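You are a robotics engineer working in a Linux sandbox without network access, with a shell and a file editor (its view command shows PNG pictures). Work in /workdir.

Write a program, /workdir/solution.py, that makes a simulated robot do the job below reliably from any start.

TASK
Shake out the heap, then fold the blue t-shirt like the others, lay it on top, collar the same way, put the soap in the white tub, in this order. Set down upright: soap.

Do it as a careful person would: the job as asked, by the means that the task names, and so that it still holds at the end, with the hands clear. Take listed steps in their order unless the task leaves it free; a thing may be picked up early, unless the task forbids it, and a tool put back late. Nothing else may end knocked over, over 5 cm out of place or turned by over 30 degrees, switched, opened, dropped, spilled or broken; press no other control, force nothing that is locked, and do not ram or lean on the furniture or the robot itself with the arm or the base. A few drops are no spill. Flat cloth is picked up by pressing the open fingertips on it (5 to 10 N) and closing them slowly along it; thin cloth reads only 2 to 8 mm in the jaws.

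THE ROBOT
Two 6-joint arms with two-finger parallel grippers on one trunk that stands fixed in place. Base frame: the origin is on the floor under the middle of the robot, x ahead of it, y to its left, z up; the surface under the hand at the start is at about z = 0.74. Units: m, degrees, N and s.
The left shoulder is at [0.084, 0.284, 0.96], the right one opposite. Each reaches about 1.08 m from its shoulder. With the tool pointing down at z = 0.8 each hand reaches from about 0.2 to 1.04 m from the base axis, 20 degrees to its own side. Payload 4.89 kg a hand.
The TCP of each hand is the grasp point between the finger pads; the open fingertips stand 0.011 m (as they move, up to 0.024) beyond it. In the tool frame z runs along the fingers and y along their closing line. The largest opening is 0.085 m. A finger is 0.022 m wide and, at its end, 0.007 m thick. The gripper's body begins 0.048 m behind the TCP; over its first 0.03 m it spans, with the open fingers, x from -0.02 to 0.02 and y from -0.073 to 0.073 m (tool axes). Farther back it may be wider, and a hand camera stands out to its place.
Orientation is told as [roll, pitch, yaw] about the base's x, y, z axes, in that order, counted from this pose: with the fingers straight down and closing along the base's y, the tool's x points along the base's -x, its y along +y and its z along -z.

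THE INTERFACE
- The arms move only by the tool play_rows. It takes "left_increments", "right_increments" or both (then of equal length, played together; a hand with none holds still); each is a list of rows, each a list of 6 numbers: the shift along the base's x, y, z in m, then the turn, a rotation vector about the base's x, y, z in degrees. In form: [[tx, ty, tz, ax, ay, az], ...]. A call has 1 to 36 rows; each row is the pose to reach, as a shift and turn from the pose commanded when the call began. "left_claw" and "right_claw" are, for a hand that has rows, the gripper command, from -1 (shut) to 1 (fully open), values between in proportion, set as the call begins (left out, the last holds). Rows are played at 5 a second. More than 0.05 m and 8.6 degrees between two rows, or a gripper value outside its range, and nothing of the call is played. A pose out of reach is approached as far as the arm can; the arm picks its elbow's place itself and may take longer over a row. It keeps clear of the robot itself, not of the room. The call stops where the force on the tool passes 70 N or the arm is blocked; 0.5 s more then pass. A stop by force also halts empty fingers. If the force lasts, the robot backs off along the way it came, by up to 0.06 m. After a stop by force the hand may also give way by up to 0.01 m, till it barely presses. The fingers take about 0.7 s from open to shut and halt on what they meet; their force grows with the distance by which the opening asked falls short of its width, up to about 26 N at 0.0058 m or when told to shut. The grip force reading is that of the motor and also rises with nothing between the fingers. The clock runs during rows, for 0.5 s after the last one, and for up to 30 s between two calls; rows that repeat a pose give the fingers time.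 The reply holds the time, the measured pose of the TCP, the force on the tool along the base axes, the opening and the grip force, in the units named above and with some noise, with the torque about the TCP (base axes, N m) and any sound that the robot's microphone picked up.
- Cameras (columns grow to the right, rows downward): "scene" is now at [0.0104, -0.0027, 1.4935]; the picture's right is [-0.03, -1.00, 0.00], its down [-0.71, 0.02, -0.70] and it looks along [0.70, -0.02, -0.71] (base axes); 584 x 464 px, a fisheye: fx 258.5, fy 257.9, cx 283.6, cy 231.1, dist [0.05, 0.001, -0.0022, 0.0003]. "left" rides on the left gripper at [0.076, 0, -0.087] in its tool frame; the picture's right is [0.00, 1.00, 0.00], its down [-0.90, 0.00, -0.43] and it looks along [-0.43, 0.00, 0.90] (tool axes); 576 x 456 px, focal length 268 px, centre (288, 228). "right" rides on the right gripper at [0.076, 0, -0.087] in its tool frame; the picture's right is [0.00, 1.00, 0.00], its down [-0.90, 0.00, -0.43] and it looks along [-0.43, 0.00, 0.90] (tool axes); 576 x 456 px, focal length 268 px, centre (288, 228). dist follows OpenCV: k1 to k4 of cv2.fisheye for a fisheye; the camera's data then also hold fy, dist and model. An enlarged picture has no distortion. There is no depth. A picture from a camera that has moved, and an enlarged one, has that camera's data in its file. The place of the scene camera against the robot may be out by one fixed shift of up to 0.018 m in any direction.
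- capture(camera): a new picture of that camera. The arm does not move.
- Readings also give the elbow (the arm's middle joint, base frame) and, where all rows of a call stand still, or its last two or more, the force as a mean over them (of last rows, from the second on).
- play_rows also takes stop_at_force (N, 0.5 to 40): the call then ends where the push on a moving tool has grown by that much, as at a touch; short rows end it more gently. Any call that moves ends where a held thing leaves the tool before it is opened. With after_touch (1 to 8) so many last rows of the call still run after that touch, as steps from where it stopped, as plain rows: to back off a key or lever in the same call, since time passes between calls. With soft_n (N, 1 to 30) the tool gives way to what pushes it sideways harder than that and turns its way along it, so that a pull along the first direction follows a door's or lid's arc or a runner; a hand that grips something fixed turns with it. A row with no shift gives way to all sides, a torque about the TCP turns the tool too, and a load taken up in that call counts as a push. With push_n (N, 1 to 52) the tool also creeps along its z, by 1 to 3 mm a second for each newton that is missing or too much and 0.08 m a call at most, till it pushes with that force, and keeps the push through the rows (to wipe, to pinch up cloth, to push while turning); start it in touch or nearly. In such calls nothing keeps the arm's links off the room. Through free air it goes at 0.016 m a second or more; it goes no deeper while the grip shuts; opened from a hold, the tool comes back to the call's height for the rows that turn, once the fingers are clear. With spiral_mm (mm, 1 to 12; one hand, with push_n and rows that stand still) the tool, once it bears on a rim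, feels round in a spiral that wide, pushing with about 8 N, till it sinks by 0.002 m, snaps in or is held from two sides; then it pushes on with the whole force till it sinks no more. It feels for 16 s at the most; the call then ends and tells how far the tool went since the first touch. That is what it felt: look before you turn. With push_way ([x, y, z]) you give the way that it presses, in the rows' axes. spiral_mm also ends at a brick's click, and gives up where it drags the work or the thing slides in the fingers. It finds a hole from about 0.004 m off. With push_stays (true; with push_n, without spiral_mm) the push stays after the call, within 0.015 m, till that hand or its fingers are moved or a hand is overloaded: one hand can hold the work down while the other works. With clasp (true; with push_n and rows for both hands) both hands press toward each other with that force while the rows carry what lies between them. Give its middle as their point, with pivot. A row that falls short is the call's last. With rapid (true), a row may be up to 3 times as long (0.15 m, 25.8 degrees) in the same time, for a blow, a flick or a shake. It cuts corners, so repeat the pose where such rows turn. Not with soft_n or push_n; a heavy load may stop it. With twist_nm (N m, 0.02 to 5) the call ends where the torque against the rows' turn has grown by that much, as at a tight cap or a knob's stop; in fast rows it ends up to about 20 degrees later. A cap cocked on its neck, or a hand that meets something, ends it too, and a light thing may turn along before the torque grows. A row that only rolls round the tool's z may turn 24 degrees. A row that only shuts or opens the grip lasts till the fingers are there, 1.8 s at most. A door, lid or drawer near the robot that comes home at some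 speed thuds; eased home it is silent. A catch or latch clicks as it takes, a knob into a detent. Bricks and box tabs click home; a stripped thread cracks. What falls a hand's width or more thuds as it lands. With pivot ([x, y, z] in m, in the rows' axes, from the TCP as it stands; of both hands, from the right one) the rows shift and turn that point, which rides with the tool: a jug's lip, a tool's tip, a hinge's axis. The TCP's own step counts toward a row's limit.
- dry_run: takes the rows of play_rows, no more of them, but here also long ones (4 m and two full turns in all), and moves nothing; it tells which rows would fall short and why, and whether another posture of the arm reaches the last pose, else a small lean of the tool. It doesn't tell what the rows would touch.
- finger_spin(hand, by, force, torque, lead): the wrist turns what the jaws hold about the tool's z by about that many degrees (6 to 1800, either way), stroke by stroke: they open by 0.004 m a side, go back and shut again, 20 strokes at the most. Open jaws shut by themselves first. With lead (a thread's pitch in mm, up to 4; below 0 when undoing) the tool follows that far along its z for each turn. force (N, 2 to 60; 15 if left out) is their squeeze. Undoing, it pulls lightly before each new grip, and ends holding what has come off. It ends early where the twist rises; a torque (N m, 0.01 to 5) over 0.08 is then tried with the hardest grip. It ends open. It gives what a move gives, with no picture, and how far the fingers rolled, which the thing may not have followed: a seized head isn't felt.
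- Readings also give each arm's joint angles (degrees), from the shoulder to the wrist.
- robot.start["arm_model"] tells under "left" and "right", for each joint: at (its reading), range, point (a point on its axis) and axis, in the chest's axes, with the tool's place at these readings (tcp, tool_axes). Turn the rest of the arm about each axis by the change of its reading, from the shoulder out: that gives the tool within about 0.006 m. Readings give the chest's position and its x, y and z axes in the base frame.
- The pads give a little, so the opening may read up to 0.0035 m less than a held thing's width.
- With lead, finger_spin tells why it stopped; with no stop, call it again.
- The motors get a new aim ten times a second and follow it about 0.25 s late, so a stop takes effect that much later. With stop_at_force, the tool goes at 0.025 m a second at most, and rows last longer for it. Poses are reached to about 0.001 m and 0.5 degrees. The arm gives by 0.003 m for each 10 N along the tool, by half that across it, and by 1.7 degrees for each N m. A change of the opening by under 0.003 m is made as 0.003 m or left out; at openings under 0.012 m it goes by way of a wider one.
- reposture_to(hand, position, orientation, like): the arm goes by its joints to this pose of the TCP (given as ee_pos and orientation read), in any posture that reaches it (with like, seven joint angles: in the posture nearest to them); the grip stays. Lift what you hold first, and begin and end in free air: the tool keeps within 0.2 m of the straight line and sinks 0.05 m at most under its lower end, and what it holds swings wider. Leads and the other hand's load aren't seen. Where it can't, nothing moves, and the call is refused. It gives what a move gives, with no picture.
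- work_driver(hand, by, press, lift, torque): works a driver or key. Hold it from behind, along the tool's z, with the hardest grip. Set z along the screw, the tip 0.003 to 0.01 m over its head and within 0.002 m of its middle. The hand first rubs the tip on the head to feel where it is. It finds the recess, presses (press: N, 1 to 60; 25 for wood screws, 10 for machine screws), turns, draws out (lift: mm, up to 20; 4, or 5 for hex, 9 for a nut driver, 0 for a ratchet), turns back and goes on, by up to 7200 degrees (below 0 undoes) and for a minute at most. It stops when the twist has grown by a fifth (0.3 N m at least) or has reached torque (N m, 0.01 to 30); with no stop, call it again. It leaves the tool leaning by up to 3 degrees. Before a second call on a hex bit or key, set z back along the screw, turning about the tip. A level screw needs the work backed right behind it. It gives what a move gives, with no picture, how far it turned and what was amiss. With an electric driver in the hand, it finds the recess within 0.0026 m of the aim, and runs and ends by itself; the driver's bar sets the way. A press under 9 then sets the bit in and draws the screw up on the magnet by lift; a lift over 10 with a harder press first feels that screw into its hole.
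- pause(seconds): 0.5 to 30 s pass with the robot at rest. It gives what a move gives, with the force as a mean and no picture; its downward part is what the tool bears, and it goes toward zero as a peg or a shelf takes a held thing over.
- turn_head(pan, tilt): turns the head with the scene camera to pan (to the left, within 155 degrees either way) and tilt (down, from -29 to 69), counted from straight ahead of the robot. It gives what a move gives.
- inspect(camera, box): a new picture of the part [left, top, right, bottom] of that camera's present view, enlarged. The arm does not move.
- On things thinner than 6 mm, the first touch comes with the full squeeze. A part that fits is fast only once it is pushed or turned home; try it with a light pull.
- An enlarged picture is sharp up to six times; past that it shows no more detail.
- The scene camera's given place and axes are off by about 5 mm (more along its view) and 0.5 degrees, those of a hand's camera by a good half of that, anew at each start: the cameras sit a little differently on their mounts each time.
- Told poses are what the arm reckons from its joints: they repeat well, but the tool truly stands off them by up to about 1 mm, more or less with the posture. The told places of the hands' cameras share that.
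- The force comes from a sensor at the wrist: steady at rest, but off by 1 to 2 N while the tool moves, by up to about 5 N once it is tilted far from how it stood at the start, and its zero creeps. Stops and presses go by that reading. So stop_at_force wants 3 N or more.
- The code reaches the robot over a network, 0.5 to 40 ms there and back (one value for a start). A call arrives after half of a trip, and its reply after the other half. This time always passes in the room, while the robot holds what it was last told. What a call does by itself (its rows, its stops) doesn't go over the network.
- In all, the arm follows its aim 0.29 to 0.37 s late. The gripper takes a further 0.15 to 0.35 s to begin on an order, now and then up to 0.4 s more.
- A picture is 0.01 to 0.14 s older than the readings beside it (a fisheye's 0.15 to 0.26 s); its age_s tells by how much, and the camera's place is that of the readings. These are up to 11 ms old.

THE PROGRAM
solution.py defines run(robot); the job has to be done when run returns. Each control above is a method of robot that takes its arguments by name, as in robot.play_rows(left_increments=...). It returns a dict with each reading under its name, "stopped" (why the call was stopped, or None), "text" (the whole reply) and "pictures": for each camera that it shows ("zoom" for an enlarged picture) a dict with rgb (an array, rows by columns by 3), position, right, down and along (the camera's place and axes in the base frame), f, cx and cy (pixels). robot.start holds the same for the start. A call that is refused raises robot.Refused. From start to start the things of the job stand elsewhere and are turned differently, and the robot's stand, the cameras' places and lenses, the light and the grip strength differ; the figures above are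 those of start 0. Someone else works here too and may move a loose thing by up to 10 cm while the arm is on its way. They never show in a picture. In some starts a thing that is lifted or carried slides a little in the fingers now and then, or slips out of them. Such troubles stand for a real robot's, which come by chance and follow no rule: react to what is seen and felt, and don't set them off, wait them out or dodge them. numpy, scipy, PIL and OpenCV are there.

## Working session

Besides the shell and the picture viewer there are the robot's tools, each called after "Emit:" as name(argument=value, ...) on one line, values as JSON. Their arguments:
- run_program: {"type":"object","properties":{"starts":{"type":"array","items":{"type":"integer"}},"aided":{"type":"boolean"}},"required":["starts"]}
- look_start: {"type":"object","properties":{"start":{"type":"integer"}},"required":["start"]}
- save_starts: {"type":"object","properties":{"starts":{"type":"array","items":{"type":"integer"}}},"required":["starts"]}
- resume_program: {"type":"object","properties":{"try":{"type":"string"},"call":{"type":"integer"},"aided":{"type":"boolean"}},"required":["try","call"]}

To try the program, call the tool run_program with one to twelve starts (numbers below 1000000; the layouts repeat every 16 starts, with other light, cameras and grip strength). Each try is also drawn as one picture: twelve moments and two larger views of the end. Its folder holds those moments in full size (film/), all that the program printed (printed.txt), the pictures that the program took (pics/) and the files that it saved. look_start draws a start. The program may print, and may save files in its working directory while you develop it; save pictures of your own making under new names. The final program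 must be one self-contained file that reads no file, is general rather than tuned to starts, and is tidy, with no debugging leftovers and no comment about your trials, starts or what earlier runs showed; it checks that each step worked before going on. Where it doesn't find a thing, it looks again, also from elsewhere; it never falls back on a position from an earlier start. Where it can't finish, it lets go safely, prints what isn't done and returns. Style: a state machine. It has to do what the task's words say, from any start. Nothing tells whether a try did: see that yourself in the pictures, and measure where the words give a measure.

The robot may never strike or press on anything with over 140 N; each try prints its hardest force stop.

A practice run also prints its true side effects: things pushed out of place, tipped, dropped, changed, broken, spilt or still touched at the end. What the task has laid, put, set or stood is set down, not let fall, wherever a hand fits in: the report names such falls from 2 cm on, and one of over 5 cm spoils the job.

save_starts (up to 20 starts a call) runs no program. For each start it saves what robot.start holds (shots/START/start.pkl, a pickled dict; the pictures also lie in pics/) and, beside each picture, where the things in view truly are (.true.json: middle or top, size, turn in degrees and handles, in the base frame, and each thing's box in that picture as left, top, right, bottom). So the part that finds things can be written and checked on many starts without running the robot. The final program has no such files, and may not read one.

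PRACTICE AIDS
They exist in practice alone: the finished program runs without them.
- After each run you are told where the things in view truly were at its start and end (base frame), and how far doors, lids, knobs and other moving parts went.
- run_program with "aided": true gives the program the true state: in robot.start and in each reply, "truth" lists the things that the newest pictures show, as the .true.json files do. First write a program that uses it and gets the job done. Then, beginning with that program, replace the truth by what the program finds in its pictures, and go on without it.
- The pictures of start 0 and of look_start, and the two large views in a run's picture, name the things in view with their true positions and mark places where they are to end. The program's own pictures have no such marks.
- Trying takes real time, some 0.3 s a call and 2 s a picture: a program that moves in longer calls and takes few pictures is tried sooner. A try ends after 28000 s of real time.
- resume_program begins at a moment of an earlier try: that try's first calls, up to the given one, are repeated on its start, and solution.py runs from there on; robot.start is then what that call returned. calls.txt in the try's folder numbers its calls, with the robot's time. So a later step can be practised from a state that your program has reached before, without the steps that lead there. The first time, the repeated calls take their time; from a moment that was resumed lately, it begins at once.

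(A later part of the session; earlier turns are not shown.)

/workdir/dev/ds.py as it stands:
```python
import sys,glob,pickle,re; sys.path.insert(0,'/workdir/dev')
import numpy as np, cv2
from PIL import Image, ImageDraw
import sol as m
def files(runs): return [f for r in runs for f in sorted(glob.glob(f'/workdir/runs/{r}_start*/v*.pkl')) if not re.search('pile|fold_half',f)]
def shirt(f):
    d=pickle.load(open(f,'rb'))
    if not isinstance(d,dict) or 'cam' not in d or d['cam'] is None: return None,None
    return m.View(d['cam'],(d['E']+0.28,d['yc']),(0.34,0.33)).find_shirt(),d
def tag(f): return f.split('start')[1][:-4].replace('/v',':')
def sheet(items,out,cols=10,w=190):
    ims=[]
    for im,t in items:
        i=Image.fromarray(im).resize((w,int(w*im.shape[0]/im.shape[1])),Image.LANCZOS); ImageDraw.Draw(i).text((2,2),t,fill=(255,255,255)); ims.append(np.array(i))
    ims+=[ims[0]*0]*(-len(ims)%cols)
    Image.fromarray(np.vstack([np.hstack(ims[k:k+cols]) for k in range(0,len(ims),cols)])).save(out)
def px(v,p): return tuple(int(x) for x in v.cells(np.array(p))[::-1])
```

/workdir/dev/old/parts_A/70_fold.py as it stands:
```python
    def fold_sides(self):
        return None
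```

```bash
cd /workdir; cat dev/parts/50_work.py dev/parts/60_job.py
```

```text
# ---------------------------------------------------------------- working at the table

@dataclass
class Grip:
    place: np.ndarray       # between the fingertips
    inward: np.ndarray      # the jaws close along this line
    yaw: float              # of the two yaws that do so, the one nearer to this is taken
    scoop: float = 0.0      # lean of the fingers toward inward
    slew: float = 90.0      # how far the closing line may be turned to gain reach or room
    floor: float = 0.0      # height of the fingertips


class Bench:
    """What stands on the table, and the hand movements that all the steps share."""

    def __init__(self, robot):
        self.body = Body(robot)
        self.edge = self.pile = self.soap = self.tub = None
        self.lane = 0.0

    def obstacles(self):
        wall = Box((0.2, 4.0, 1.0), centre=np.array([self.edge + TABLE_DEPTH + 0.1, 0.0]))
        tray = replace(TRAY, centre=self.pile.centre, yaw=self.pile.yaw)
        dish = replace(DISH, centre=self.soap.centre, yaw=self.soap.yaw)
        return [wall, tray, self.pile, self.tub, dish, self.soap]

    def room(self, points, obstacles=None):
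        return min(box.distance(points).min() for box in obstacles or self.obstacles())

    def free_span(self, near, far):
        """The right and left ends of the bare table between the tub and the pile, over that stretch of x."""
        xs, ys = np.arange(self.edge + near, self.edge + far, 0.02), np.arange(-0.4, 0.6, 0.005)
        places = np.array([(x, y, 0.0) for y in ys for x in xs])
        _, tray, _, tub, dish, _ = self.obstacles()
        right, left = (np.any(blocked.reshape(len(ys), -1), axis=1) for blocked in
                       (tub.distance(places) < 0.01, (tray.distance(places) < 0) | (dish.distance(places) < 0.015)))
        return ys[right].max(initial=-0.4), ys[left & (ys > ys[right].max(initial=-0.4))].min(initial=0.6)

    def choose_lane(self):
        """The y of the strip of table on which the shirt is worked: with room for the sleeves and for the body."""
        lanes = np.arange(-0.1, 0.3, 0.005)
        spare = np.min([np.minimum(lanes - right, left - lanes) - half for (right, left), half in
                        ((self.free_span(0.08, 0.26), 0.26), (self.free_span(0.26, 0.52), 0.2))], 0)
        self.lane = float(lanes[(np.minimum(spare, 0) - 0.1 * np.abs(lanes - 0.03)).argmax()])

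    def spot(self, depth, aside=0.0):
        return np.array([self.edge + depth, self.lane + aside])

    def overlook(self, hand, place, height):
        """The pose from which a hand's camera sees down on a place."""
        return pose(place - [0, SIDE[hand] * 0.02], height, OUTWARD_YAW[hand])

    def parked(self, hand):
        return self.overlook(hand, self.pile.centre if hand == "left" else self.tub.centre, 0.42)

    def away(self, hand):
        return pose((0.48, SIDE[hand] * 0.7), 0.4, OUTWARD_YAW[hand])

    def travel(self, goals, opening=WIDE, then=None):
        """Takes the hands up, over to their goals and on to the poses of then; one by one if they would meet."""
        body = self.body
        starts = {h: body.pose(h) for h in goals}
        lifts = {h: raised(p, max(p[2], CLEAR)) for h, p in starts.items()}
        overs = {h: raised(p, max(p[2], CLEAR)) for h, p in goals.items()}
        orders = [[overs]] + [[{**lifts, first: overs[first]}, overs] for first in goals if len(goals) > 1]

        def tightest(order):
            stops = [lifts, *order]
            return min(body.gap({h: body.arms[h].fit(a[h] + t * (b[h] - a[h])) for h in goals})
                       for a, b in zip(stops, stops[1:]) for t in np.linspace(0.1, 0.9, 9))

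        order = orders[0] if tightest(orders[0]) > ARM_GAP else max(orders, key=tightest)
        stops = [lifts, *order, goals] + ([{**goals, **then}] if then else [])
        body.move({h: [stop[h] for stop in stops] for h in goals}, [0.4] + [0.6] * len(order) + [0.4, 0.2][:1 + bool(then)],
                  opening, rest=0 if then else 1)

    def pinch_poses(self, hand, grip, opening, obstacles=None):
        """Poses for a pinch that are in reach and clear of other things, each with its awkwardness."""
        arm, obstacles, found = self.body.arms[hand], obstacles or self.obstacles(), []
        slews = [s for s in range(-75, 91, 15) if abs(s) <= grip.slew]
        options = sorted((0.6 * abs(slew) + abs(tilt) + 2 * abs(tip), slew, tilt, tip)
                         for slew, tilt, tip in product(slews, range(-45, 46, 9), (-7, 0, 7)))
        for cost, slew, tilt, tip in options:
            closing = heading(angle_of(grip.inward) + slew)
            yaw = grip.yaw + wrap(angle_of(closing) - 90 - grip.yaw, 180)
            p = pose(grip.place, 0, yaw, tilt * heading(yaw) + (grip.scoop + tip) * closing)
            if abs(yaw - MIDDLE_YAW[hand]) > 155 or arm.slack(raised(p, grip.floor + 0.03)) < 0.015:
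                continue
            points = hand_points(p, opening)
            tips, body = points[:10], points[10:]
            p[2] = grip.floor - tips[:, 2].min()
            points[:, 2] += p[2]
            on_table = body[body[:, 0] > self.edge - 0.02]
            if self.room(body, obstacles) > 0.018 and self.room(tips, obstacles) > 0.002 \
                    and on_table[:, 2].min(initial=1) > 0.015:
                found.append((cost, p))
        return found[:80]

    def plan_pinch(self, *choices, opening, onward=lambda hand, p: []):
        """Of several choices of grips, the least awkward poses that keep the arms apart, also on their onward way."""
        plans = []
        for grips in choices:
            found = [self.pinch_poses(h, grip, opening) for h, grip in grips.items()]
            plans += [(sum(cost for cost, _ in pick), {h: p for h, (_, p) in zip(grips, pick)}) for pick in product(*found)]

        @cache
        def sweep(hand, p):
            arm, p = self.body.arms[hand], np.array(p)
            return [arm.balls(arm.fit(q)) for q in (raised(backed(p, 0.08), CLEAR), p, *onward(hand, p))]

        for _, poses in sorted(plans, key=lambda plan: plan[0])[:2500]:
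            if len(poses) == 1 or all(room_between(*balls) > ARM_GAP
                                      for balls in zip(*(sweep(h, tuple(p)) for h, p in poses.items()))):
                return poses
        return None

    def pinch(self, poses, opening, force=7, thickness=0.008):
        """Presses the open fingertips on the cloth and shuts them along it; a hand that stays empty tries farther in."""
        body = self.body
        if poses is None:
            raise Trouble("the cloth cannot be reached where it should be pinched")
        self.travel({h: backed(poses[h], 0.08) if h in poses else self.parked(h) for h in HANDS}, opening,
                    then={h: backed(p, thickness) for h, p in poses.items()})
        empty = poses
        for attempt in range(3):
            if attempt:
                body.move({h: [backed(poses[h], 0.025)] for h in empty}, 0.1, opening, rest=3)
                poses = {h: shifted(p, 0.008 * self.shirt.inward(p[:2])) for h, p in poses.items()}
                body.move({h: [backed(poses[h], thickness)] for h in empty}, 0.1)
            for rows in (3 + round(thickness / 0.003), 5, 5):
                body.stay(empty, rows, push_n=force)
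                if all(body.pose(h)[2] < poses[h][2] + 0.002 or body.push(h) > force - 1 for h in empty):
                    break
            body.stay(empty, 1, 0.0, push_n=force)
            empty = [h for h in poses if body.opening(h) < EMPTY]
            if not empty:
                return {h: body.pose(h) for h in poses}
        raise Trouble("the fingers do not get hold of the cloth")

    def check_hold(self, hands):
        if any(self.body.opening(h) < EMPTY for h in hands):
            raise Trouble("a hand does not hold the cloth")

    def carry(self, stops, speed=0.25, **options):
        """Moves the holding hands through stops, each a pose for every one of them, and checks the hold."""
        self.body.move({h: [stop[h] for stop in stops] for h in stops[0]}, speed, **options)
        self.check_hold(stops[0])

    def comb(self, ways, opening=0.025, far=0.03):
        """Lets go and strokes on, so that the cloth that stood between the fingers lies down."""
        self.body.stay(ways, 1, opening)
        poses = {h: self.body.pose(h) for h in ways}
        self.body.move({h: [shifted(p, far * ways[h], 0.004), shifted(p, (far + 0.02) * ways[h], 0.06)]
                        for h, p in poses.items()}, [0.1, 0.25])

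    def stroke(self, paths, speed, opening=0.0):
        """Runs the fingertips along their paths over the cloth, and lifts them off."""
        self.travel({h: raised(path[0], 0.06) for h, path in paths.items()}, opening, then={h: path[0] for h, path in paths.items()})
        self.body.move({h: [*path[1:], raised(path[-1], 0.05)] for h, path in paths.items()},
                       [speed] * (max(map(len, paths.values())) - 1) + [0.25])

    def shake(self, stop):
        low = {h: raised(p, p[2] - 0.1) for h, p in stop.items()}
        self.carry([low, low, stop, stop] * 2, 0.6, rest=1)

    def look(self):
        """Sees the shirt in the lane from above, and where the things beside it stand by now."""
        body = self.body
        self.travel({"left": pose(self.spot(0.2, 0.07), 0.46, OUTWARD_YAW["left"]), "right": self.parked("right")})
        self.tub = View(body.capture("right"), self.tub.centre, (0.32, 0.32), grain=0.003).find_tub() or self.tub
        picture = body.capture("left")
        self.soap = View(picture, self.soap.centre, (0.2, 0.2), grain=0.002).find_soap(self.edge, 0.002) or self.soap
        view = View(body.enlarge("left", picture, self.spot(0.28), (0.3, 0.27)), self.spot(0.28), (0.34, 0.33))
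        self.choose_lane()
        return view.find_shirt()

    def look_at_pile(self, height):
        self.travel({"left": self.overlook("left", self.pile.centre + [0.03, 0.0], 0.46), "right": self.parked("right")})
        close = self.body.enlarge("left", self.body.capture("left"), self.pile.centre, (0.22, 0.22))
        return View(close, self.pile.centre, (0.25, 0.25), height, 0.001)

    def look_around(self):
        """Views of the whole table: from the head with the arms out of the way, then from above each half."""
        self.travel({h: self.away(h) for h in HANDS})
        for pan, tilt in ((0, 45), (25, 40), (-25, 40), (0, 30)):
            self.body.call("turn_head", pan=pan, tilt=tilt)
            yield View(self.body.capture("scene"), *TABLE_PLAN, grain=0.003)
        self.travel({h: self.overlook(h, np.array([0.62, SIDE[h] * 0.35]), 0.5) for h in HANDS})
        for hand in HANDS:
            yield View(self.body.capture(hand), *TABLE_PLAN, grain=0.003)

# ---------------------------------------------------------------- the job

class Job(Bench):
    """The state machine. A check looks and names the next state; an action is always followed by its check."""
    MOST_ACTIONS = 110
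    MOST_TROUBLES = 25

    def __init__(self, robot):
        super().__init__(robot)
        self.steps = ["shake out the heap", "fold the shirt", "lay it on the pile", "put the soap in the tub"]
        self.steps_done = 0
        self.history = []
        self.shirt = self.frame = self.packet = self.plan = self.move = None
        self.checks = {self.draw: self.examine, self.spread: self.examine, self.retrieve: self.examine,
                       self.smooth: self.examine, self.fold_side: self.check_strip, self.fold_half: self.check_packet,
                       self.stack: self.check_stack, self.align: self.check_stack, self.move_soap: self.check_soap}

    def run(self):
        state, troubles = self.survey, 0
        while state and len(self.history) < self.MOST_ACTIONS and troubles < self.MOST_TROUBLES:
            try:
                following = state()
            except Trouble as trouble:
                print(f"{state.__name__}: {trouble}")
                troubles += 1
                following = state
                self.let_go()
            if state in self.checks:
                self.history.append(self.move if state == self.spread else state.__name__)
            state = self.checks.get(state, following)
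        with suppress(Trouble):
            self.travel({h: self.away(h) for h in HANDS})
        if self.steps[self.steps_done:]:
            print("Not done: " + ", ".join(self.steps[self.steps_done:]))

    def in_a_row(self, *actions):
        """How many of the latest actions were among these."""
        return len(list(takewhile(actions.__contains__, reversed(self.history))))

    def let_go(self):
        """Sets down what the hands still hold, and brings them apart if they are close."""
        body = self.body
        poses = {h: body.pose(h) for h in HANDS if EMPTY < body.opening(h) < 0.016}
        if any(p[2] > CLEAR for p in poses.values()):
            shift = self.spot(0.36) - np.mean([p[:2] for p in poses.values()], 0)
            with suppress(Trouble):
                body.move({h: [raised(shifted(p, shift), height) for height in (0.2, 0.04)] for h, p in poses.items()})
        with suppress(Trouble):
            if poses:
                body.stay(poses, 1, 0.04)
        for hand in sorted(HANDS, key=lambda h: body.pose(h)[0]):
            if body.gap({}) < ARM_GAP:
                p = body.pose(hand)
                with suppress(Trouble):
                    body.move({hand: [raised(shifted(p, (0, SIDE[hand] * 0.1)), max(p[2], CLEAR))]})

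    # ------------------------------------------------------------ finding things

    def survey(self):
        """Finds the pile and the tub with the head, then measures everything from above."""
        body = self.body
        for view in self.look_around():
            self.pile, self.tub = view.find_pile() or self.pile, view.find_tub() or self.tub
            if self.pile and self.tub:
                break
        else:
            raise Trouble("the pile or the white tub is not in view")
        pile = None
        for shift in ((0.08, 0.0), (0.0, 0.06), (0.14, -0.1)):
            self.travel({"left": self.overlook("left", self.pile.centre + shift, 0.46), "right": self.parked("right")})
            picture = body.capture("left")
            view = View(picture, self.pile.centre + [0.05, -0.12], (0.45, 0.35), grain=0.002)
            self.edge = view.find_table_edge(self.pile.centre[0] - 0.1) or self.edge
            self.soap = view.find_soap(self.pile.centre[0] - 0.15) or self.soap
            close = body.enlarge("left", picture, self.pile.centre, (0.17, 0.17))
            pile = pile or View(close, self.pile.centre, (0.2, 0.2), grain=0.001).find_pile()
            if pile and self.edge and self.soap:
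                self.pile = pile
                self.choose_lane()
                return self.examine
        raise Trouble("the soap, the pile or the table's edge is not in view")

    # ------------------------------------------------------------ shaking out

    def examine(self):
        """Picks the move that gets the shirt nearer to lying flat, face down, with its hem far."""
        self.steps_done = 0
        shirt = self.shirt = self.look()
        if shirt is None:
            return self.retrieve
        collar, hem = next(iter(shirt.collars(shoulder=0.08)), None), shirt.hem()
        self.frame = self.laid_out(collar)
        if self.frame:
            rolled = SHIRT_LENGTH - np.array([self.frame.reach(shirt.outline, out)[1] for out in (-0.1, 0.1)])
            if hem and rolled.max() < 0.018 + 0.004 * self.in_a_row("smooth") and np.ptp(rolled) < 0.02:
                self.steps_done = 1
                return self.check_strip
            if rolled.max() < 0.06 and self.in_a_row("smooth") < 2:
                return self.smooth
        for self.move, choices in self.spreads(collar, hem):
            self.plan = self.plan_pinch(*choices, opening=0.034)
            if self.plan:
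                return self.spread
        return self.retrieve if self.in_a_row("draw") % 5 == 4 else self.draw

    def laid_out(self, collar):
        """The frame from the neck toward the hem if the shirt lies open and face down with its hem far, else None."""
        shirt = self.shirt
        if not (collar and self.in_a_row("smooth", "hem")) or shirt.shows_print:
            return None
        neck = collar.frame.origin
        frame = Frame(neck, unit([0.36, np.mean(Frame(neck, AHEAD).span(shirt.outline, 0.36))]))
        sides = np.abs([frame.span(shirt.outline, up) for up in (0.08, 0.3, 0.38)])
        whole = area_of(shirt.outline) > 0.8 * SHIRT_AREA and sides.min() > 0.14 and sides.sum(1).min() > 0.3
        straight = abs(angle_of(frame.up)) < 15 and abs(frame.left @ collar.frame.up) < 0.2
        return frame if whole and straight and neck[0] > self.edge - 0.012 else None

    def spreads(self, collar, hem):
        """The pairs of places to spread the shirt by, the most promising first."""
        shirt = self.shirt
        if not self.history or self.in_a_row("hem", "shoulders", "side", "open", "smooth") >= 12:
            return
        trailing = hem and hem.frame.up[0] > -0.5
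        flat = trailing and hem.is_open
        if flat and (not collar or length(collar.frame.origin - hem.frame.origin) > SHIRT_LENGTH - 0.035):
            yield "hem", self.edge_grips(hem.corners + 0.003 * hem.frame.up + 0.01 * np.outer((-1, 1), hem.frame.left), False)
        for beyond in (0.08, 0.13) if collar else ():
            index = collar.tips + np.array([-1, 1]) * round(beyond / shirt.STEP)
            yield "shoulders", self.edge_grips(shirt.point(index) + 0.008 * collar.frame.up, True)
        if collar or flat:
            down = collar.frame.up if collar else -hem.frame.up
            pairs = [(shirt.end(unit(down + 0.8 * out)), shirt.end(unit(out - 0.4 * down)))
                     for out in (perp(down), -perp(down)) if out[0] < 0.7]
            yield "side", [grips for pair in pairs if length(pair[0] - pair[1]) > 0.2 for grips in self.corner_grips(*pair)]
        if self.in_a_row("open") >= 3:
            return
        if trailing:
            yield "open", self.corner_grips(*hem.corners)
        tip = shirt.end(AHEAD)
        pair = (tip, shirt.partner(tip)) if self.in_a_row("draw", "retrieve") else [shirt.end(unit([-1, y])) for y in (0.8, -0.8)]
        if pair[1] is not None and length(pair[0] - pair[1]) > 0.17:
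            yield "open", self.corner_grips(*pair)

    def edge_grips(self, places, at_neck):
        """The left hand takes the wearer's right side, unless that crosses the arms. The places run anticlockwise."""
        left, right = places[::-1] if at_neck == self.shirt.shows_print else places
        turn = turn_to_level(left, right)
        return [{h: Grip(place, unit(right - left), -turn) for h, place in zip(HANDS, (left, right))}] if abs(turn) < 125 else []

    def corner_grip(self, corner, yaw):
        inward = self.shirt.inward(corner)
        place = corner + 0.018 * inward
        place[0] = max(place[0], self.edge + 0.015)
        return Grip(place, perp(inward), yaw)

    def corner_grips(self, *corners):
        """The ways in which the two hands can take two corners without crossing."""
        return [{h: self.corner_grip(corner, OUTWARD_YAW[h] / 2 - 0.6 * turn_to_level(*pair)) for h, corner in zip(HANDS, pair)}
                for pair in (corners, corners[::-1]) if abs(turn_to_level(*pair)) < 125]

    def draw(self):
        """Takes the shirt up by its nearest corner, so that the farthest one comes to trail."""
        corner = self.shirt.end(-AHEAD)
        plan = self.plan_pinch(*({h: self.corner_grip(corner, OUTWARD_YAW[h] / 3)} for h in HANDS), opening=0.045)
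        self.draw_in(self.pinch(plan, 0.045, thickness=0.014))

    def retrieve(self):
        """Takes the shirt up by its middle, wherever it lies."""
        shirt = self.shirt = next(filter(None, (view.find_shirt() for view in self.look_around())), None)
        if shirt is None:
            raise Trouble("the blue shirt is not in view")
        place = shirt.middle()
        under = [box for box in self.obstacles()[1:4] if box.distance(np.array([[*place, 0]]))[0] < 0.03]
        floor = max([box.top + 0.005 for box in under], default=0)
        place = shirt.view.lifted(place, floor + 0.02)
        plan = self.plan_pinch(*({h: Grip(place, AHEAD, OUTWARD_YAW[h], floor=floor)} for h in HANDS), opening=0.06)
        self.draw_in(self.pinch(plan, 0.06, thickness=0.03))

    def draw_in(self, holds):
        """Shakes the shirt from one hand and draws it onto the table over the edge."""
        (hand, held), = holds.items()
        high = {hand: pose(self.spot(0.16), 0.58, held[3])}
        self.carry([{hand: raised(held, 0.16 + 2.2 * max(0, abs(held[1] - self.lane) - 0.15))}, high], 0.4)
        self.shake(high)
        far, end = (self.spot(min(0.56, x - self.edge), SIDE[hand] * aside) for x, aside in ((1.04, 0.03), (0.97, 0.08)))
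        way = [(self.spot(-0.05), 0.56), (self.spot(-0.05), 0.2), (self.spot(0.06), 0.06), (far, 0.04), (end, 0.025)]
        self.carry([{hand: pose(place, height, held[3])} for place, height in way], [0.3, 0.4, 0.25, 0.25, 0.25])
        self.body.stay([hand], 1, 0.045)

    def spread(self):
        """Shakes the shirt out between two corners and draws it flat onto the table over the edge."""
        held = self.pinch(self.plan, 0.034, thickness=0.01)
        line, middle = held["left"][:2] - held["right"][:2], (held["left"][:2] + held["right"][:2]) / 2
        turn, width = turn_to_level(held["left"][:2], held["right"][:2]), min(length(line), 0.46)
        yaws = {h: np.clip(held[h][3] + turn, MIDDLE_YAW[h] - 150, MIDDLE_YAW[h] + 150) for h in HANDS}

        def lifting(t):
            centre, way = middle + t * (self.spot(0.1) - middle), heading(angle_of(line) + t * turn)
            return {h: pose(centre + SIDE[h] * way * width / 2, 0.06 + 0.52 * t ** 1.5, p[3] + t * (yaws[h] - p[3]),
                            p[4:] * (1 - t * t)) for h, p in held.items()}

        def stop(depth, height, wider=0.0, free=(-1, 1)):
            ys = self.lane + np.array([1, -1]) * (width + wider) / 2
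            ys = np.clip(ys + np.clip((np.clip(ys, *free) - ys).sum(), -0.04, 0.04), *free)
            return {h: pose((self.edge + depth, y), height, yaws[h]) for h, y in zip(HANDS, ys)}

        self.carry([lifting(t) for t in np.linspace(0, 1, 5)], 0.4)
        self.carry([stop(0.1, 0.58, min(0.1, 0.48 - width))], stop_at_force=3)
        width = self.body.pose("left")[1] - self.body.pose("right")[1] - 0.012
        self.shake(stop(0.1, 0.6))
        free = np.add(self.free_span(0.35, 0.55), (0.05, -0.05))
        front = max(-0.09, 0.28 - self.edge)
        end = 0.455 if self.move == "hem" and self.shirt.shows_print else 0.48
        self.carry([stop(front, 0.58), stop(front, 0.25), stop(0.1, 0.11), stop(0.3, 0.09), stop(end - 0.04, 0.05, free=free),
                    stop(end, 0.014, free=free)], [0.3, 0.4, 0.25, 0.25, 0.25, 0.25])
        self.comb({h: unit([1, 0.5 * SIDE[h]]) for h in HANDS}, 0.03, 0.015)

    def smooth(self):
        """Flicks the hem over where it has turned back."""
        frame = self.frame
        ends = {h: min(frame.reach(self.shirt.outline, SIDE[h] * 0.1)[1], SHIRT_LENGTH - 0.025) for h in HANDS}
        self.stroke({h: [pose(frame.place(up, SIDE[h] * 0.1), height, OUTWARD_YAW[h], 20 * frame.up)
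                         for up, height in ((2 * end - SHIRT_LENGTH - 0.03, 0.006), (end - 0.02, 0.006),
                                            (end - 0.005, 0.016), (SHIRT_LENGTH + 0.005, 0.016))]
                     for h, end in ends.items()}, 0.06)
```

```bash
cd /workdir; cat dev/parts/70_fold.py; cat dev/tail.py; for s in 303 306; do echo == $s; cat runs/041_start$s/log.txt | tail -40; ls runs/041_start$s; done
```

```text
    # ------------------------------------------------------------ folding

    @property
    def strip_width(self):
        """A little less than the pile's width, for the folds ease out when the shirt is moved."""
        return self.pile.size[1] - 0.01

    def follow_strip(self):
        """Sees the shirt anew and sets the frame on its middle line. Returns whether it is still in place."""
        shirt = self.shirt = self.look()
        necks = [collar.frame.origin for collar in shirt.collars(shoulder=0.01)] if shirt else []
        neck = next((neck for neck in necks if length(neck - self.frame.origin) < 0.04), None)
        if neck is None:
            return False
        frame, half = Frame(neck, self.frame.up), self.strip_width / 2
        edges = np.array(frame.span(shirt.outline, 0.4))
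        aside = np.mean(edges - np.sign(edges) * np.where(np.abs(edges) > half + 0.035, HEM_WIDTH / 2, half))
        self.frame = Frame(neck, unit(frame.place(0.4, aside) - neck))
        return True

    def check_strip(self):
        """Finds what still lies outside the strip that the shirt is to be folded to."""
        folds = self.in_a_row("fold_side", "fold_half")
        if folds and not self.follow_strip() or folds > 5:
            return self.draw if self.shirt else self.retrieve
        outline, half = self.shirt.outline, self.strip_width / 2
        up, left = self.frame.measure(outline)
        for hand, edge in zip(HANDS, np.abs(self.frame.span(outline, 0.3))[::-1]):
            out = SIDE[hand] * left
            corner = np.where(up > 0.36, out + 0.5 * up, -1).argmax()
            sleeve = np.where(up < 0.3, out - 0.5 * np.maximum(0, up - 0.16), -1).argmax()
            ends = ((hand, corner, half + 0.035), (OTHER[hand], sleeve, min(half + 0.035, edge + 0.02)))
            self.plan = hand, {h: outline[k] for h, k, limit in ends if out[k] > limit}
            if self.plan[1]:
                return self.fold_side
        sides = np.abs([self.frame.span(outline, height) for height in (0.06, 0.15, 0.25, 0.35, 0.43)])
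        if sides.min() < half - 0.03 or abs(np.median(sides.sum(1)) - 2 * half) > 0.025 * self.slack() \
                or up.max() < SHIRT_LENGTH - 0.03:
            print("The sides are not folded evenly.")
            return self.draw
        return self.fold_half

    def fold_side(self):
        """Folds one side in over the back: its own hand takes the hem corner, the other hand the sleeve."""
        (hand, ends), frame = self.plan, self.frame
        side, other = SIDE[hand], OTHER[hand]
        combs = {hand: -0.8 * side * frame.left, other: -0.4 * side * frame.left}

        def grip(h, depth):
            if h == hand:
                return Grip(ends[h] - 0.02 * frame.up - 0.008 * side * frame.left, frame.left, 0, slew=45)
            return Grip(ends[h] + depth * self.shirt.inward(ends[h], 0.08), frame.up, OUTWARD_YAW[h], slew=45)

        def way(h, p, hem_lean):
            in_bend, least, height, end, lean = (0.022, 0.03, 0.03, 0.018, hem_lean) if h == hand else (0.052, 0.07, 0.07, 0.024, 40)
            up, left = frame.measure(p[:2])
            goal = min(self.strip_width + in_bend - side * left, side * left - least)
            path = arc(p, frame.place(up, side * goal), height, end, lean)
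            return [*path, shifted(path[-1], 0.05 * combs[h], 0.06)]

        for depth, hem_lean in product((0.016, 0.028, 0.045, 0.065), (35, 15)):
            plan = self.plan_pinch({h: grip(h, depth) for h in ends}, opening=0.032, onward=partial(way, hem_lean=hem_lean))
            if plan:
                break
        held = self.pinch(plan, 0.032)
        self.body.move({h: way(h, p, hem_lean)[:-1] for h, p in held.items()}, 0.15)
        self.check_hold(held)
        self.comb({h: combs[h] for h in held})

    def see_hem(self, place):
        """The middle of the strip's far end as the head sees it near that place; or None."""
        body, half = self.body, (0.075, 0.17)
        view = View(body.enlarge("scene", body.capture("scene"), place, half), place, half, 0.012)
        for outline in view.blobs(view.blue, 0.004)[:1]:
            frame = Frame(place, self.frame.up)
            end = np.median([frame.reach(outline, out)[1] for out in (-0.05, -0.025, 0, 0.025, 0.05)])
            right, left = frame.span(outline, end - 0.025)
            if abs(left - right - self.strip_width) < 0.045:
                return frame.place(end, (right + left) / 2)
        return None

    def fold_half(self):
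        """Draws the strip nearer by its shoulders and lays them over onto the hem, where that has come to lie."""
        body, outline, frame = self.body, self.shirt.outline, self.frame
        end = np.median([frame.reach(outline, out)[1] for out in (-0.05, -0.025, 0, 0.025, 0.05)])
        hem = frame.place(end, np.mean(frame.span(outline, end - 0.04)))
        body.call("turn_head", pan=0, tilt=45)
        before = self.see_hem(hem)
        grips = {}
        for h, edge in zip(HANDS, frame.span(outline, 0.05)[::-1]):
            out = SIDE[h] * np.clip(abs(edge) - 0.022, 0.068, 0.082)
            grips[h] = Grip(frame.place(frame.reach(outline, out)[0] + 0.02, out), frame.up, OUTWARD_YAW[h], scoop=4, slew=15)
        held = self.pinch(self.plan_pinch(grips, opening=0.044), 0.044, thickness=0.012)
        drawn = -frame.up * min(frame.origin[0] - self.edge + 0.19, *(p[0] - body.arms[h].nearest(p[1]) for h, p in held.items()))
        self.carry([{h: shifted(p, share * drawn, 0.018) for h, p in held.items()} for share in (0.02, 1)], 0.15)
        after = self.see_hem(hem + drawn)
        hem = hem + (drawn - 0.01 * frame.up if before is None or after is None else after - before)
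        aside = np.mean(frame.span(outline, 0.06)) / 2
        goals = {h: hem - frame.measure(p[:2])[0] * frame.up + (frame.measure(p[:2])[1] - aside) * frame.left
                 for h, p in held.items()}
        body.move({h: arc(body.pose(h), goal, 0.16, 0.022, 40) for h, goal in goals.items()}, 0.2)
        self.check_hold(HANDS)
        self.comb({h: frame.up for h in HANDS})

    def slack(self):
        """Each folding that had to be done again makes the checks a little less strict."""
        return float(np.clip(0.92 + 0.08 * self.history.count("fold_half"), 1, 1.3))

    def check_packet(self):
        self.shirt = self.look()
        if self.shirt is None:
            return self.examine
        self.packet = self.shirt.packet(angle_of(self.frame.up), 0.012)
        if self.packet.box.size[0] > 0.4:
            return self.check_strip
        flaws = self.packet.flaws(self.pile, 1.15 * self.slack())
        if flaws or self.in_a_row("stack") > 2:
            print("The fold is not neat: " + ", ".join(flaws))
            return self.retrieve
        self.steps_done = 2
        self.pile = self.look_at_pile(PILE.foot).find_pile() or self.pile
        return self.stack

    # ------------------------------------------------------------ stacking

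    def stack(self):
        """Lifts the folded shirt by its two sides, near the collar, and draws it onto the pile."""
        box, frame, pile, right_arm = self.packet.box, self.packet.frame, self.pile, self.body.arms["right"]
        ahead, hang = box.size[0] / 2 - 0.04, box.size[0] - 0.04
        sides = dict(zip(HANDS, frame.span(self.packet.outline, ahead)[::-1]))
        grips = {h: Grip(frame.place(ahead, sides[h] - SIDE[h] * 0.02), -SIDE[h] * frame.left, 90 - 90 * SIDE[h], scoop=10, slew=0)
                 for h in HANDS}
        held = self.pinch(self.plan_pinch(grips, opening=0.06), 0.06, force=9, thickness=0.02)

        def stop(centre, yaw, back, height):
            """The hands as they hold the shirt lying at that place, drawn back and raised."""
            axes = Frame(centre, heading(yaw))
            return {h: pose(axes.place(ahead - back, sides[h] - SIDE[h] * 0.024), height, p[3] + yaw - box.yaw,
                            -SIDE[h] * 25 * axes.left) for h, p in held.items()}

        def over_pile(back, height, short=(0, 0)):
            return stop(pile.centre + short, pile.yaw, back, pile.top + height)

        def in_reach(poses):
            return right_arm.slack(right_arm.fit(poses["right"])) > 0.004

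        lift = [(0.02, 0.06), (0.09, hang - 0.04), (0.14, hang + 0.08)]
        lay = [(hang + 0.03, hang + 0.035), (hang + 0.02, hang - 0.02), (0.09, 0.09), (0.03, 0.04), (0.008, 0.027), (-0.002, 0.015)]
        short = np.zeros(2)
        while not in_reach(over_pile(*lay[-2], short)):
            short += 0.004 * unit(right_arm.base[:2] - pile.centre)
        stops = [over_pile(*step, short) for step in lay]
        self.carry([stop(box.centre, box.yaw, *step) for step in lift], 0.15)
        self.carry(stops[:-1], [0.2] + [0.15] * 4)
        if in_reach(stops[-1]):
            self.carry(stops[-1:], 0.15)
            self.comb({h: SIDE[h] * pile.axes[1] for h in HANDS}, 0.04)
        else:
            self.comb({"right": -pile.axes[1]}, 0.04)
            self.carry([{"left": over_pile(*step)["left"]} for step in ((-0.004, 0.04), (-0.002, 0.02))], 0.08)
            self.comb({"left": pile.axes[1]}, 0.04)

    def check_stack(self):
        view = self.look_at_pile(self.pile.top + 0.006)
        shirt = self.shirt = view.find_shirt()
        if shirt is None or length(shirt.middle() - self.pile.centre) > 0.15:
            return self.check_packet
        self.packet = shirt.packet(self.pile.yaw, view.height)
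        flaws = self.packet.flaws(self.pile, self.slack())
        askew = np.abs((self.packet.box.corners() - self.pile.corners()) @ self.pile.axes.T).max() > 0.019 * self.slack()
        if not askew and (view.red & (length(view.xy - self.pile.centre) < 0.19)).sum() * view.grain ** 2 > 0.006:
            flaws.append("the pile has moved")
        if flaws or askew and self.in_a_row("align") >= 3:
            print("The shirt does not lie neatly on the pile: " + ", ".join(flaws))
            return self.retrieve
        if askew:
            return self.align
        self.steps_done = 3
        return self.check_soap

    def align(self):
        """Pulls the shirt into place on the pile by the corner that has to lead."""
        box = self.packet.box
        corners = box.corners()
        shifts = replace(self.pile, size=box.size).corners() - corners
        pulls = [(corners[k] + 0.035 * unit(corners[(k + turn) % 4] - corners[k]),
                  unit(corners[(k - turn) % 4] - corners[k]), shifts[k]) for k, turn in product(range(4), (1, -1))]
        place, inward, shift = min(pulls, key=lambda pull: pull[1] @ pull[2])
        grip = Grip(place + 0.018 * inward, inward, -45, scoop=7, slew=0, floor=self.pile.top + 0.005)
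        held = self.pinch(self.plan_pinch({"left": grip}, opening=0.055), 0.055, force=9, thickness=0.015)["left"]
        self.carry([{"left": shifted(held, share * (shift + 0.006 * inward), 0.015)} for share in (0, 1)], 0.06)
        self.comb({"left": -inward}, 0.04, 0.02)

# ---- development only
import sys, os, re, time, pickle, traceback
from PIL import Image
DEV = dict(n=0, k=0, truth={}, pic=None, t0=time.time())
def truth(name='blue t-shirt'): return DEV['truth'].get(name)
def startno(): return int(re.search(r'start(\d+)', os.getcwd()).group(1))
_call = Body.call
def call(s, name, **k):
    r = _call(s, name, **k); DEV['n'] += 1
    for t in r.get('truth') or []: DEV['truth'][t['name']] = t
    for p in (r.get('pictures') or {}).values(): DEV['pic'] = p
    extra = [l for l in r['text'].split('\n') if not l.startswith(('left_', 'right_', 'chest', 'head', 'time_s', 'left joints', 'right joints', 'stops so'))]
    if name in ('play_rows', 'pause'):
        f = lambda h: '%s(%.3f %.3f %.3f|%.0f %.0f %.0f) F%.0f,%.0f,%.0f o%.1f' % (h[0], *s.pose(h), *s.now[h + '_wrist_force'], s.opening(h) * 1000)
        print('  #%d t%.0f' % (DEV['n'], s.now['time_s']), *[f(h) for h in HANDS if h + '_increments' in k], *extra)
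    return r
Body.call = call
_rows = Body.rows
def rows(s, paths, speed):
    r = _rows(s, paths, speed); g = min(s.gap(dict(zip(paths, x))) for x in r[::2])
    if g < 0.03: print('  gap %.3f' % g)
    return r
Body.rows = rows
def keep(job, tag, view=None, pic=None):
    DEV['k'] += 1; name = 'v%02d_%s' % (DEV['k'], tag)
    Image.fromarray(view.rgb if view else pic['rgb']).save(name + '.png')
    t = truth(); print('PIC', name, 'call', DEV['n'], t and (t['own_corners'], t['neck'], t['lies_open'], t['top_z']))
    if view: pickle.dump(dict(cam=DEV['pic'], E=job.edge, yc=job.lane, truth=t, state={k: (vars(v) if isinstance(v, Box) else v) for k, v in vars(job).items() if k in ('edge', 'lane', 'pile', 'tub', 'soap', 'history')} | ({'frame': (job.frame.origin, job.frame.up)} if job.frame else {})), open(name + '.pkl', 'wb'))
def side_view(job, tag, centre, half=0.25):
    keep(job, tag, pic=job.body.enlarge('scene', job.body.capture('scene'), np.array(centre), (half, half)))
_look = Bench.look
def look(s, *a, **k):
    sh = _look(s, *a, **k)
    if sh is None: print('  no shirt'); return sh
    keep(s, s.history[-1] if s.history else 'heap', sh.view)
    hem = sh.hem(); print('  lane %.3f' % s.lane, 'hem', hem and (hem.corners.round(2).tolist(), bool(hem.is_open)), 'collar', [c.frame.origin.round(2).tolist() for c in sh.collars(0.08)[:1]], 'print', sh.shows_print, 'tub', s.tub.centre.round(3), 'soap', s.soap.centre.round(3), 'open %.2f' % (area_of(sh.outline) / SHIRT_AREA))
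    if s.frame is not None and DEV.get('state') == 'check_strip': print('SPAN', ' '.join('%.2f:(%.3f %.3f)' % (u, *s.frame.span(sh.outline, u)) for u in (0.05, 0.12, 0.2, 0.3, 0.4, 0.46)), 'len %.3f' % s.frame.reach(sh.outline, 0)[1])
    return sh
Bench.look = look
_lp = Bench.look_at_pile
def look_at_pile(s, height):
    v = _lp(s, height)
    if DEV['state'] == 'check_stack': keep(s, 'pile', v); side_view(s, 'pileside', s.pile.centre, 0.17)
    else: b = v.find_pile(); print('  pile', s.pile.centre.round(3), b and (b.centre.round(3), np.round(b.size, 3), round(b.yaw, 1)))
    return v
_sh = Job.see_hem
def see_hem(s, place):
    r = _sh(s, place); print('  see_hem', place.round(3), r is not None and (r - place).round(3)); return r
Job.see_hem = see_hem
Bench.look_at_pile = look_at_pile
_flaws = Packet.flaws
def flaws(s, model, slack):
    size = np.array(s.box.size[:2]); sun = s.sun is not None and np.array(s.frame.measure(s.sun))
    print('PACKET size', size.round(3), 'model', np.round(model.size[:2], 3), 'out %.3f fill %.3f' % (s.sticks_out, area_of(s.outline) / size.prod()), 'sun', sun is not False and np.round([size[0] / 2 - sun[0], sun[1]], 3),
          'offset', ((s.box.centre - model.centre) @ model.axes.T).round(3), 'turn %.1f' % (s.box.yaw - model.yaw))
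    return _flaws(s, model, slack)
Packet.flaws = flaws
def logged(f):
    def g(s): DEV['state'] = f.__name__; print('STATE', f.__name__, s.move if f.__name__ == 'spread' else '', 't%.0f real %.0f call %d' % (s.body.now['time_s'], time.time() - DEV['t0'], DEV['n'])); return f(s)
    g.__name__ = f.__name__; return g
for _n in ('survey examine draw retrieve spread smooth check_strip fold_side fold_half check_packet stack check_stack align check_soap move_soap right_soap').split():
    if hasattr(Job, _n): setattr(Job, _n, logged(getattr(Job, _n)))
_comb = Bench.comb
def comb(s, ways, *a, **k):
    if DEV.get('state') in DEV.get('watch', ()):
        side_view(s, 'held_' + DEV['state'], np.mean([s.body.pose(h)[:2] for h in ways], 0) - [0.05, 0], 0.22)
    return _comb(s, ways, *a, **k)
Bench.comb = comb
def restore(robot, path):
    if 'left_ee_pos' not in robot.start: robot.start.update(robot.pause(seconds=0.5))
    if 'arm_model' not in robot.start: robot.start['arm_model'] = pickle.load(open('/workdir/shots/0/start.pkl', 'rb'))['arm_model']
    job = Job(robot)
    for k, v in pickle.load(open(path, 'rb'))['state'].items(): setattr(job, k, Box(**v) if isinstance(v, dict) else Frame(*v) if k == 'frame' else v)
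    return job
def go(job, state):
    job.survey = lambda: state
    job.run()
def main(robot): Job(robot).run()
def run(robot):
    sys.stdout = open('log.txt', 'w', buffering=1)
    try: main(robot)
    except Exception: traceback.print_exc(file=sys.stdout)
    print('END real %.0f' % (time.time() - DEV['t0']))
== 303
  #25 t33 l(0.929 0.257 0.073|-75 0 0) F-0,1,1 o69.9
  #26 t36 l(0.929 0.257 0.018|-76 0 0) F-0,1,1 o69.9
  #27 t37 l(0.929 0.257 0.018|-76 0 0) F-0,1,1 o30.0
  #28 t38 l(0.929 0.257 0.018|-76 0 0) F-0,1,2 o30.0 stopped in row 3 (left hand): the force on the tool changed by as much as was asked; the commanded pose now lies on the row's line, as far along as the tool got
  #29 t40 l(0.929 0.257 0.018|-76 0 0) F-0,1,1 o55.2
  #30 t41 l(0.930 0.257 0.118|-76 0 0) F-0,0,1 o55.2
move_soap: the soap cannot be carried upright
STATE check_soap  t41 real 72 call 30
  #31 t44 l(0.479 0.700 0.400|-90 -0 -0) F0,0,-0 o85.2 r(0.685 -0.345 0.420|90 -0 -0) F1,-0,-1 o85.2
  #33 t47 l(0.870 0.237 0.280|-90 -0 0) F-0,0,1 o85.2 r(0.480 -0.701 0.400|90 0 0) F-0,-0,-0 o85.2
STATE move_soap  t47 real 83 call 34
  #35 t49 l(0.932 0.258 0.118|-76 -0 0) F-0,0,1 o69.9 r(0.480 -0.700 0.400|90 0 0) F0,-1,-1 o70.5
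  #37 t51 l(0.932 0.258 0.073|-76 0 -0) F-1,0,1 o69.9
  #38 t53 l(0.932 0.258 0.018|-76 0 0) F-0,1,1 o69.9
  #39 t55 l(0.932 0.258 0.018|-76 -0 0) F-0,1,2 o30.0
  #40 t56 l(0.932 0.258 0.018|-76 -0 0) F-0,0,2 o30.0 stopped in row 3 (left hand): the force on the tool changed by as much as was asked; the commanded pose now lies on the row's line, as far along as the tool got
  #41 t58 l(0.932 0.258 0.018|-76 -0 0) F-1,0,1 o55.2
  #42 t59 l(0.931 0.258 0.118|-76 0 0) F-1,0,0 o55.2
move_soap: the soap cannot be carried upright
STATE check_soap  t59 real 104 call 42
  #43 t62 l(0.480 0.699 0.400|-90 -0 0) F-0,1,1 o85.2 r(0.686 -0.346 0.420|90 0 0) F-0,-0,0 o85.2
  #45 t65 l(0.873 0.238 0.280|-90 -0 0) F-0,0,0 o85.2 r(0.479 -0.701 0.400|90 0 -0) F-0,-0,-0 o85.2
STATE move_soap  t65 real 113 call 46
  #47 t68 l(0.934 0.259 0.118|-77 -0 -0) F-0,1,0 o69.9 r(0.480 -0.700 0.400|90 0 -0) F0,0,-1 o70.5
  #49 t69 l(0.934 0.259 0.073|-77 -0 -0) F0,0,2 o69.9
  #50 t72 l(0.935 0.258 0.018|-77 -0 0) F-0,0,1 o69.9
  #51 t73 l(0.935 0.258 0.018|-77 -0 0) F-0,-0,2 o30.0
  #52 t74 l(0.934 0.258 0.018|-77 -0 0) F0,-0,2 o30.0 stopped in row 3 (left hand): the force on the tool changed by as much as was asked; the commanded pose now lies on the row's line, as far along as the tool got
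  #53 t76 l(0.935 0.258 0.018|-77 -0 0) F-0,1,1 o55.2
  #54 t77 l(0.935 0.258 0.118|-77 -0 0) F0,-0,0 o55.2
move_soap: the soap cannot be carried upright
STATE check_soap  t77 real 128 call 54
  #55 t80 l(0.479 0.699 0.401|-90 0 -0) F-0,1,0 o85.2 r(0.685 -0.345 0.420|90 -0 -0) F-0,-0,-0 o85.2
  #57 t83 l(0.875 0.238 0.280|-90 0 0) F0,0,1 o85.2 r(0.480 -0.701 0.401|90 -0 0) F0,-1,0 o85.2
STATE move_soap  t83 real 137 call 58
  #59 t85 l(0.938 0.258 0.118|-77 0 0) F-0,0,1 o69.9 r(0.480 -0.700 0.400|90 -0 0) F0,0,-1 o70.5
move_soap: the soap is no longer where it was
  #61 t88 l(0.480 0.700 0.400|-90 0 -0) F-1,0,0 o85.2 r(0.480 -0.699 0.400|90 -0 -0) F-0,0,-0 o85.2
Not done: put the soap in the tub
END real 146
calls.txt
film
film.png
log.txt
pics
printed.txt
solution.py
== 306
move_soap: the soap cannot be carried upright
STATE check_soap  t24 real 38 call 18
  #19 t27 l(0.480 0.700 0.400|-90 0 -0) F1,-0,-0 o85.3 r(0.640 -0.359 0.420|90 0 0) F0,0,0 o85.3
  #21 t29 l(0.823 0.294 0.280|-90 -0 -0) F0,-0,0 o85.3 r(0.480 -0.700 0.400|90 -0 0) F0,0,-0 o85.3
STATE move_soap  t29 real 48 call 22
  #23 t32 l(0.883 0.316 0.118|-61 0 0) F0,-0,-0 o70.0 r(0.480 -0.700 0.400|90 -0 0) F-0,0,-0 o70.4
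  #25 t33 l(0.884 0.315 0.073|-61 0 0) F1,-1,0 o70.0
  #26 t36 l(0.884 0.316 0.018|-60 0 0) F1,-0,-0 o70.0
  #27 t38 l(0.884 0.316 0.018|-60 0 0) F1,-0,0 o30.0
  #28 t38 l(0.884 0.316 0.018|-60 0 0) F1,-0,1 o30.0 stopped in row 3 (left hand): the force on the tool changed by as much as was asked; the commanded pose now lies on the row's line, as far along as the tool got
  #29 t40 l(0.884 0.316 0.018|-60 0 0) F1,-0,0 o55.2
  #30 t42 l(0.884 0.316 0.118|-60 0 0) F0,0,-1 o55.2
move_soap: the soap cannot be carried upright
STATE check_soap  t42 real 67 call 30
  #31 t45 l(0.479 0.699 0.400|-90 0 -0) F-0,-0,-1 o85.3 r(0.640 -0.357 0.420|90 -0 0) F-0,0,0 o85.3
  #33 t47 l(0.825 0.295 0.280|-90 -0 0) F0,-0,0 o85.3 r(0.479 -0.701 0.400|90 0 -0) F0,0,0 o85.3
STATE move_soap  t47 real 75 call 34
  #35 t49 l(0.887 0.317 0.118|-61 0 0) F0,0,0 o70.0 r(0.481 -0.700 0.400|90 0 0) F0,1,-0 o70.4
  #37 t51 l(0.886 0.317 0.073|-61 0 0) F1,-0,0 o70.0
  #38 t54 l(0.887 0.317 0.018|-61 0 0) F-0,-1,0 o70.0
  #39 t55 l(0.887 0.317 0.018|-61 0 0) F0,-1,0 o30.0
  #40 t56 l(0.887 0.317 0.018|-61 0 0) F0,-0,1 o30.0 stopped in row 3 (left hand): the force on the tool changed by as much as was asked; the commanded pose now lies on the row's line, as far along as the tool got
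  #41 t57 l(0.887 0.317 0.018|-61 0 0) F-0,-0,0 o55.2
  #42 t59 l(0.887 0.317 0.117|-61 0 0) F0,0,0 o55.2
move_soap: the soap cannot be carried upright
STATE check_soap  t59 real 95 call 42
  #43 t62 l(0.480 0.699 0.400|-90 -0 -0) F0,-0,-0 o85.3 r(0.640 -0.358 0.420|90 0 0) F0,0,0 o85.3
  #45 t64 l(0.827 0.296 0.280|-90 -0 0) F-0,-0,-0 o85.3 r(0.480 -0.701 0.400|90 -0 -0) F0,-0,0 o85.3
STATE move_soap  t64 real 107 call 46
  #47 t66 l(0.889 0.320 0.118|-62 -0 0) F0,-0,0 o70.0 r(0.480 -0.700 0.400|90 -0 -0) F0,0,0 o70.4
move_soap: the soap is no longer where it was
STATE check_soap  t66 real 111 call 48
  #49 t70 l(0.480 0.699 0.400|-90 0 -0) F0,-0,-0 o85.3 r(0.640 -0.357 0.420|90 -0 0) F-0,0,0 o85.3
  #51 t72 l(0.829 0.298 0.280|-90 -0 -0) F0,-0,-0 o85.3 r(0.480 -0.701 0.400|90 0 0) F0,-0,0 o85.3
STATE move_soap  t72 real 121 call 52
  #53 t74 l(0.889 0.320 0.118|-62 -0 0) F0,0,0 o70.0 r(0.481 -0.699 0.400|90 0 0) F-0,0,0 o70.4
move_soap: the soap is no longer where it was
  #55 t77 l(0.480 0.699 0.399|-90 0 -0) F0,1,-0 o85.3 r(0.480 -0.700 0.400|90 0 0) F-0,0,0 o85.3
Not done: put the soap in the tub
END real 130
calls.txt
film
film.png
log.txt
pics
printed.txt
solution.py
```

```bash
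cd /workdir; ls runs/041_start303/pics runs/041_start306/pics; cat dev/mont.py; cat dev/t_s3.py
```

```text
runs/041_start303/pics:
000_left.json
000_left.png
000_right.json
000_right.png
000_scene.json
000_scene.png
003_scene.json
003_scene.png
005_left.json
005_left.png
006_zoom.json
006_zoom.png
008_right.json
008_right.png
011_left.json
011_left.png
013_left.json
013_left.png
023_right.json
023_right.png
026_left.json
026_left.png
028_left.json
028_left.png
038_right.json
038_right.png
041_left.json
041_left.png
043_left.json
043_left.png
053_right.json
053_right.png
056_left.json
056_left.png
058_left.json
058_left.png
068_right.json
068_right.png
071_left.json
071_left.png
073_left.json
073_left.png

runs/041_start306/pics:
000_left.json
000_left.png
000_right.json
000_right.png
000_scene.json
000_scene.png
003_scene.json
003_scene.png
005_left.json
005_left.png
006_zoom.json
006_zoom.png
008_right.json
008_right.png
011_left.json
011_left.png
013_left.json
013_left.png
023_right.json
023_right.png
026_left.json
026_left.png
028_left.json
028_left.png
038_right.json
038_right.png
041_left.json
041_left.png
043_left.json
043_left.png
053_right.json
053_right.png
056_left.json
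056_left.png
058_left.json
058_left.png
061_right.json
061_right.png
063_left.json
063_left.png
065_left.json
065_left.png
import sys,numpy as np,glob
from PIL import Image,ImageDraw
# mont.py out cols width files...
out,cols,w=sys.argv[1],int(sys.argv[2]),int(sys.argv[3]); fs=sys.argv[4:]
fs=[f for f in fs if "*" not in f]; ims=[Image.open(f).convert("RGB") for f in fs]
ims=[i.resize((w,int(i.height*w/i.width)),Image.LANCZOS) for i in ims]
h=max(i.height for i in ims); rows=(len(ims)+cols-1)//cols
M=Image.new('RGB',(w*cols,h*rows))
for k,(i,f) in enumerate(zip(ims,fs)):
    ImageDraw.Draw(i).text((3,3),f.split('/')[-1][:-4],fill=(255,255,0))
    M.paste(i,(k%cols*w,k//cols*h))
M.save(out)
import sys,json,glob,re,numpy as np,cv2
from PIL import Image
import importlib, sol
from sol import *
import ds
def load(p):
    d=json.load(open(p[:-4]+'.json')); d['rgb']=np.array(Image.open(p).convert('RGB')); return d
items=[]
for d in sorted(glob.glob('/workdir/runs/036_start*')+glob.glob('/workdir/runs/031_start*')+glob.glob('/workdir/runs/035_start*')):
    fs=sorted(glob.glob(d+'/pics/*_left.png')+glob.glob(d+'/pics/*_right.png'))[-14:]
    last=None
    for f in fs:
        j=json.load(open(f[:-4]+'.json'))
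        z=j['position'][2]-0.74
        if not (0.2<z<0.26 or 0.37<z<0.41): continue
        key=(round(z,2),round(j['position'][0],2),round(j['position'][1],2))
        p=load(f); al=np.array(p['along']); pos=np.array(p['position']); c=(pos+al*z/-al[2])[:2]
        c=(c+pos[:2])/2+([0.05,0] if z>0.3 else 0)
        v=View(p,c,(0.17,0.17),grain=0.001)
        o=v.soap_outlines(0.3)
        if not o: print(f,'none'); continue
        b,e=v.fit_box(o[0],SOAP)
        r,g,bl=cv2.split(np.log(cv2.GaussianBlur(v.rgb.astype(np.float32),(0,0),0.8)+4)); y=(g-bl)-(r-g)
        ins=v.inside(o[0]); ring=cv2.dilate(ins.astype(np.uint8),np.ones((21,21),np.uint8)).astype(bool)&~ins
        print(f[14:],'z%.2f'%z,'misfit %.4f'%e,'in',np.percentile(y[ins],[5,20,50,90]).round(2),'ring',np.percentile(y[ring],[50,90,98]).round(2),'wood',np.median(y[v.wood]).round(2))
        im=v.rgb.copy(); cv2.polylines(im,[np.round(v.cells(o[0])[:,::-1]).astype(np.int32)],True,(255,0,255),1)
        r0,c0=v.cells(b.centre).astype(int); im=np.pad(im,((90,90),(90,90),(0,0)))[r0:r0+180,c0:c0+180]
        items.append((im,f.split('start')[1][:3]+' %.1f'%(e*1000)))
ds.sheet(items,'v/a.png',12,158)
```

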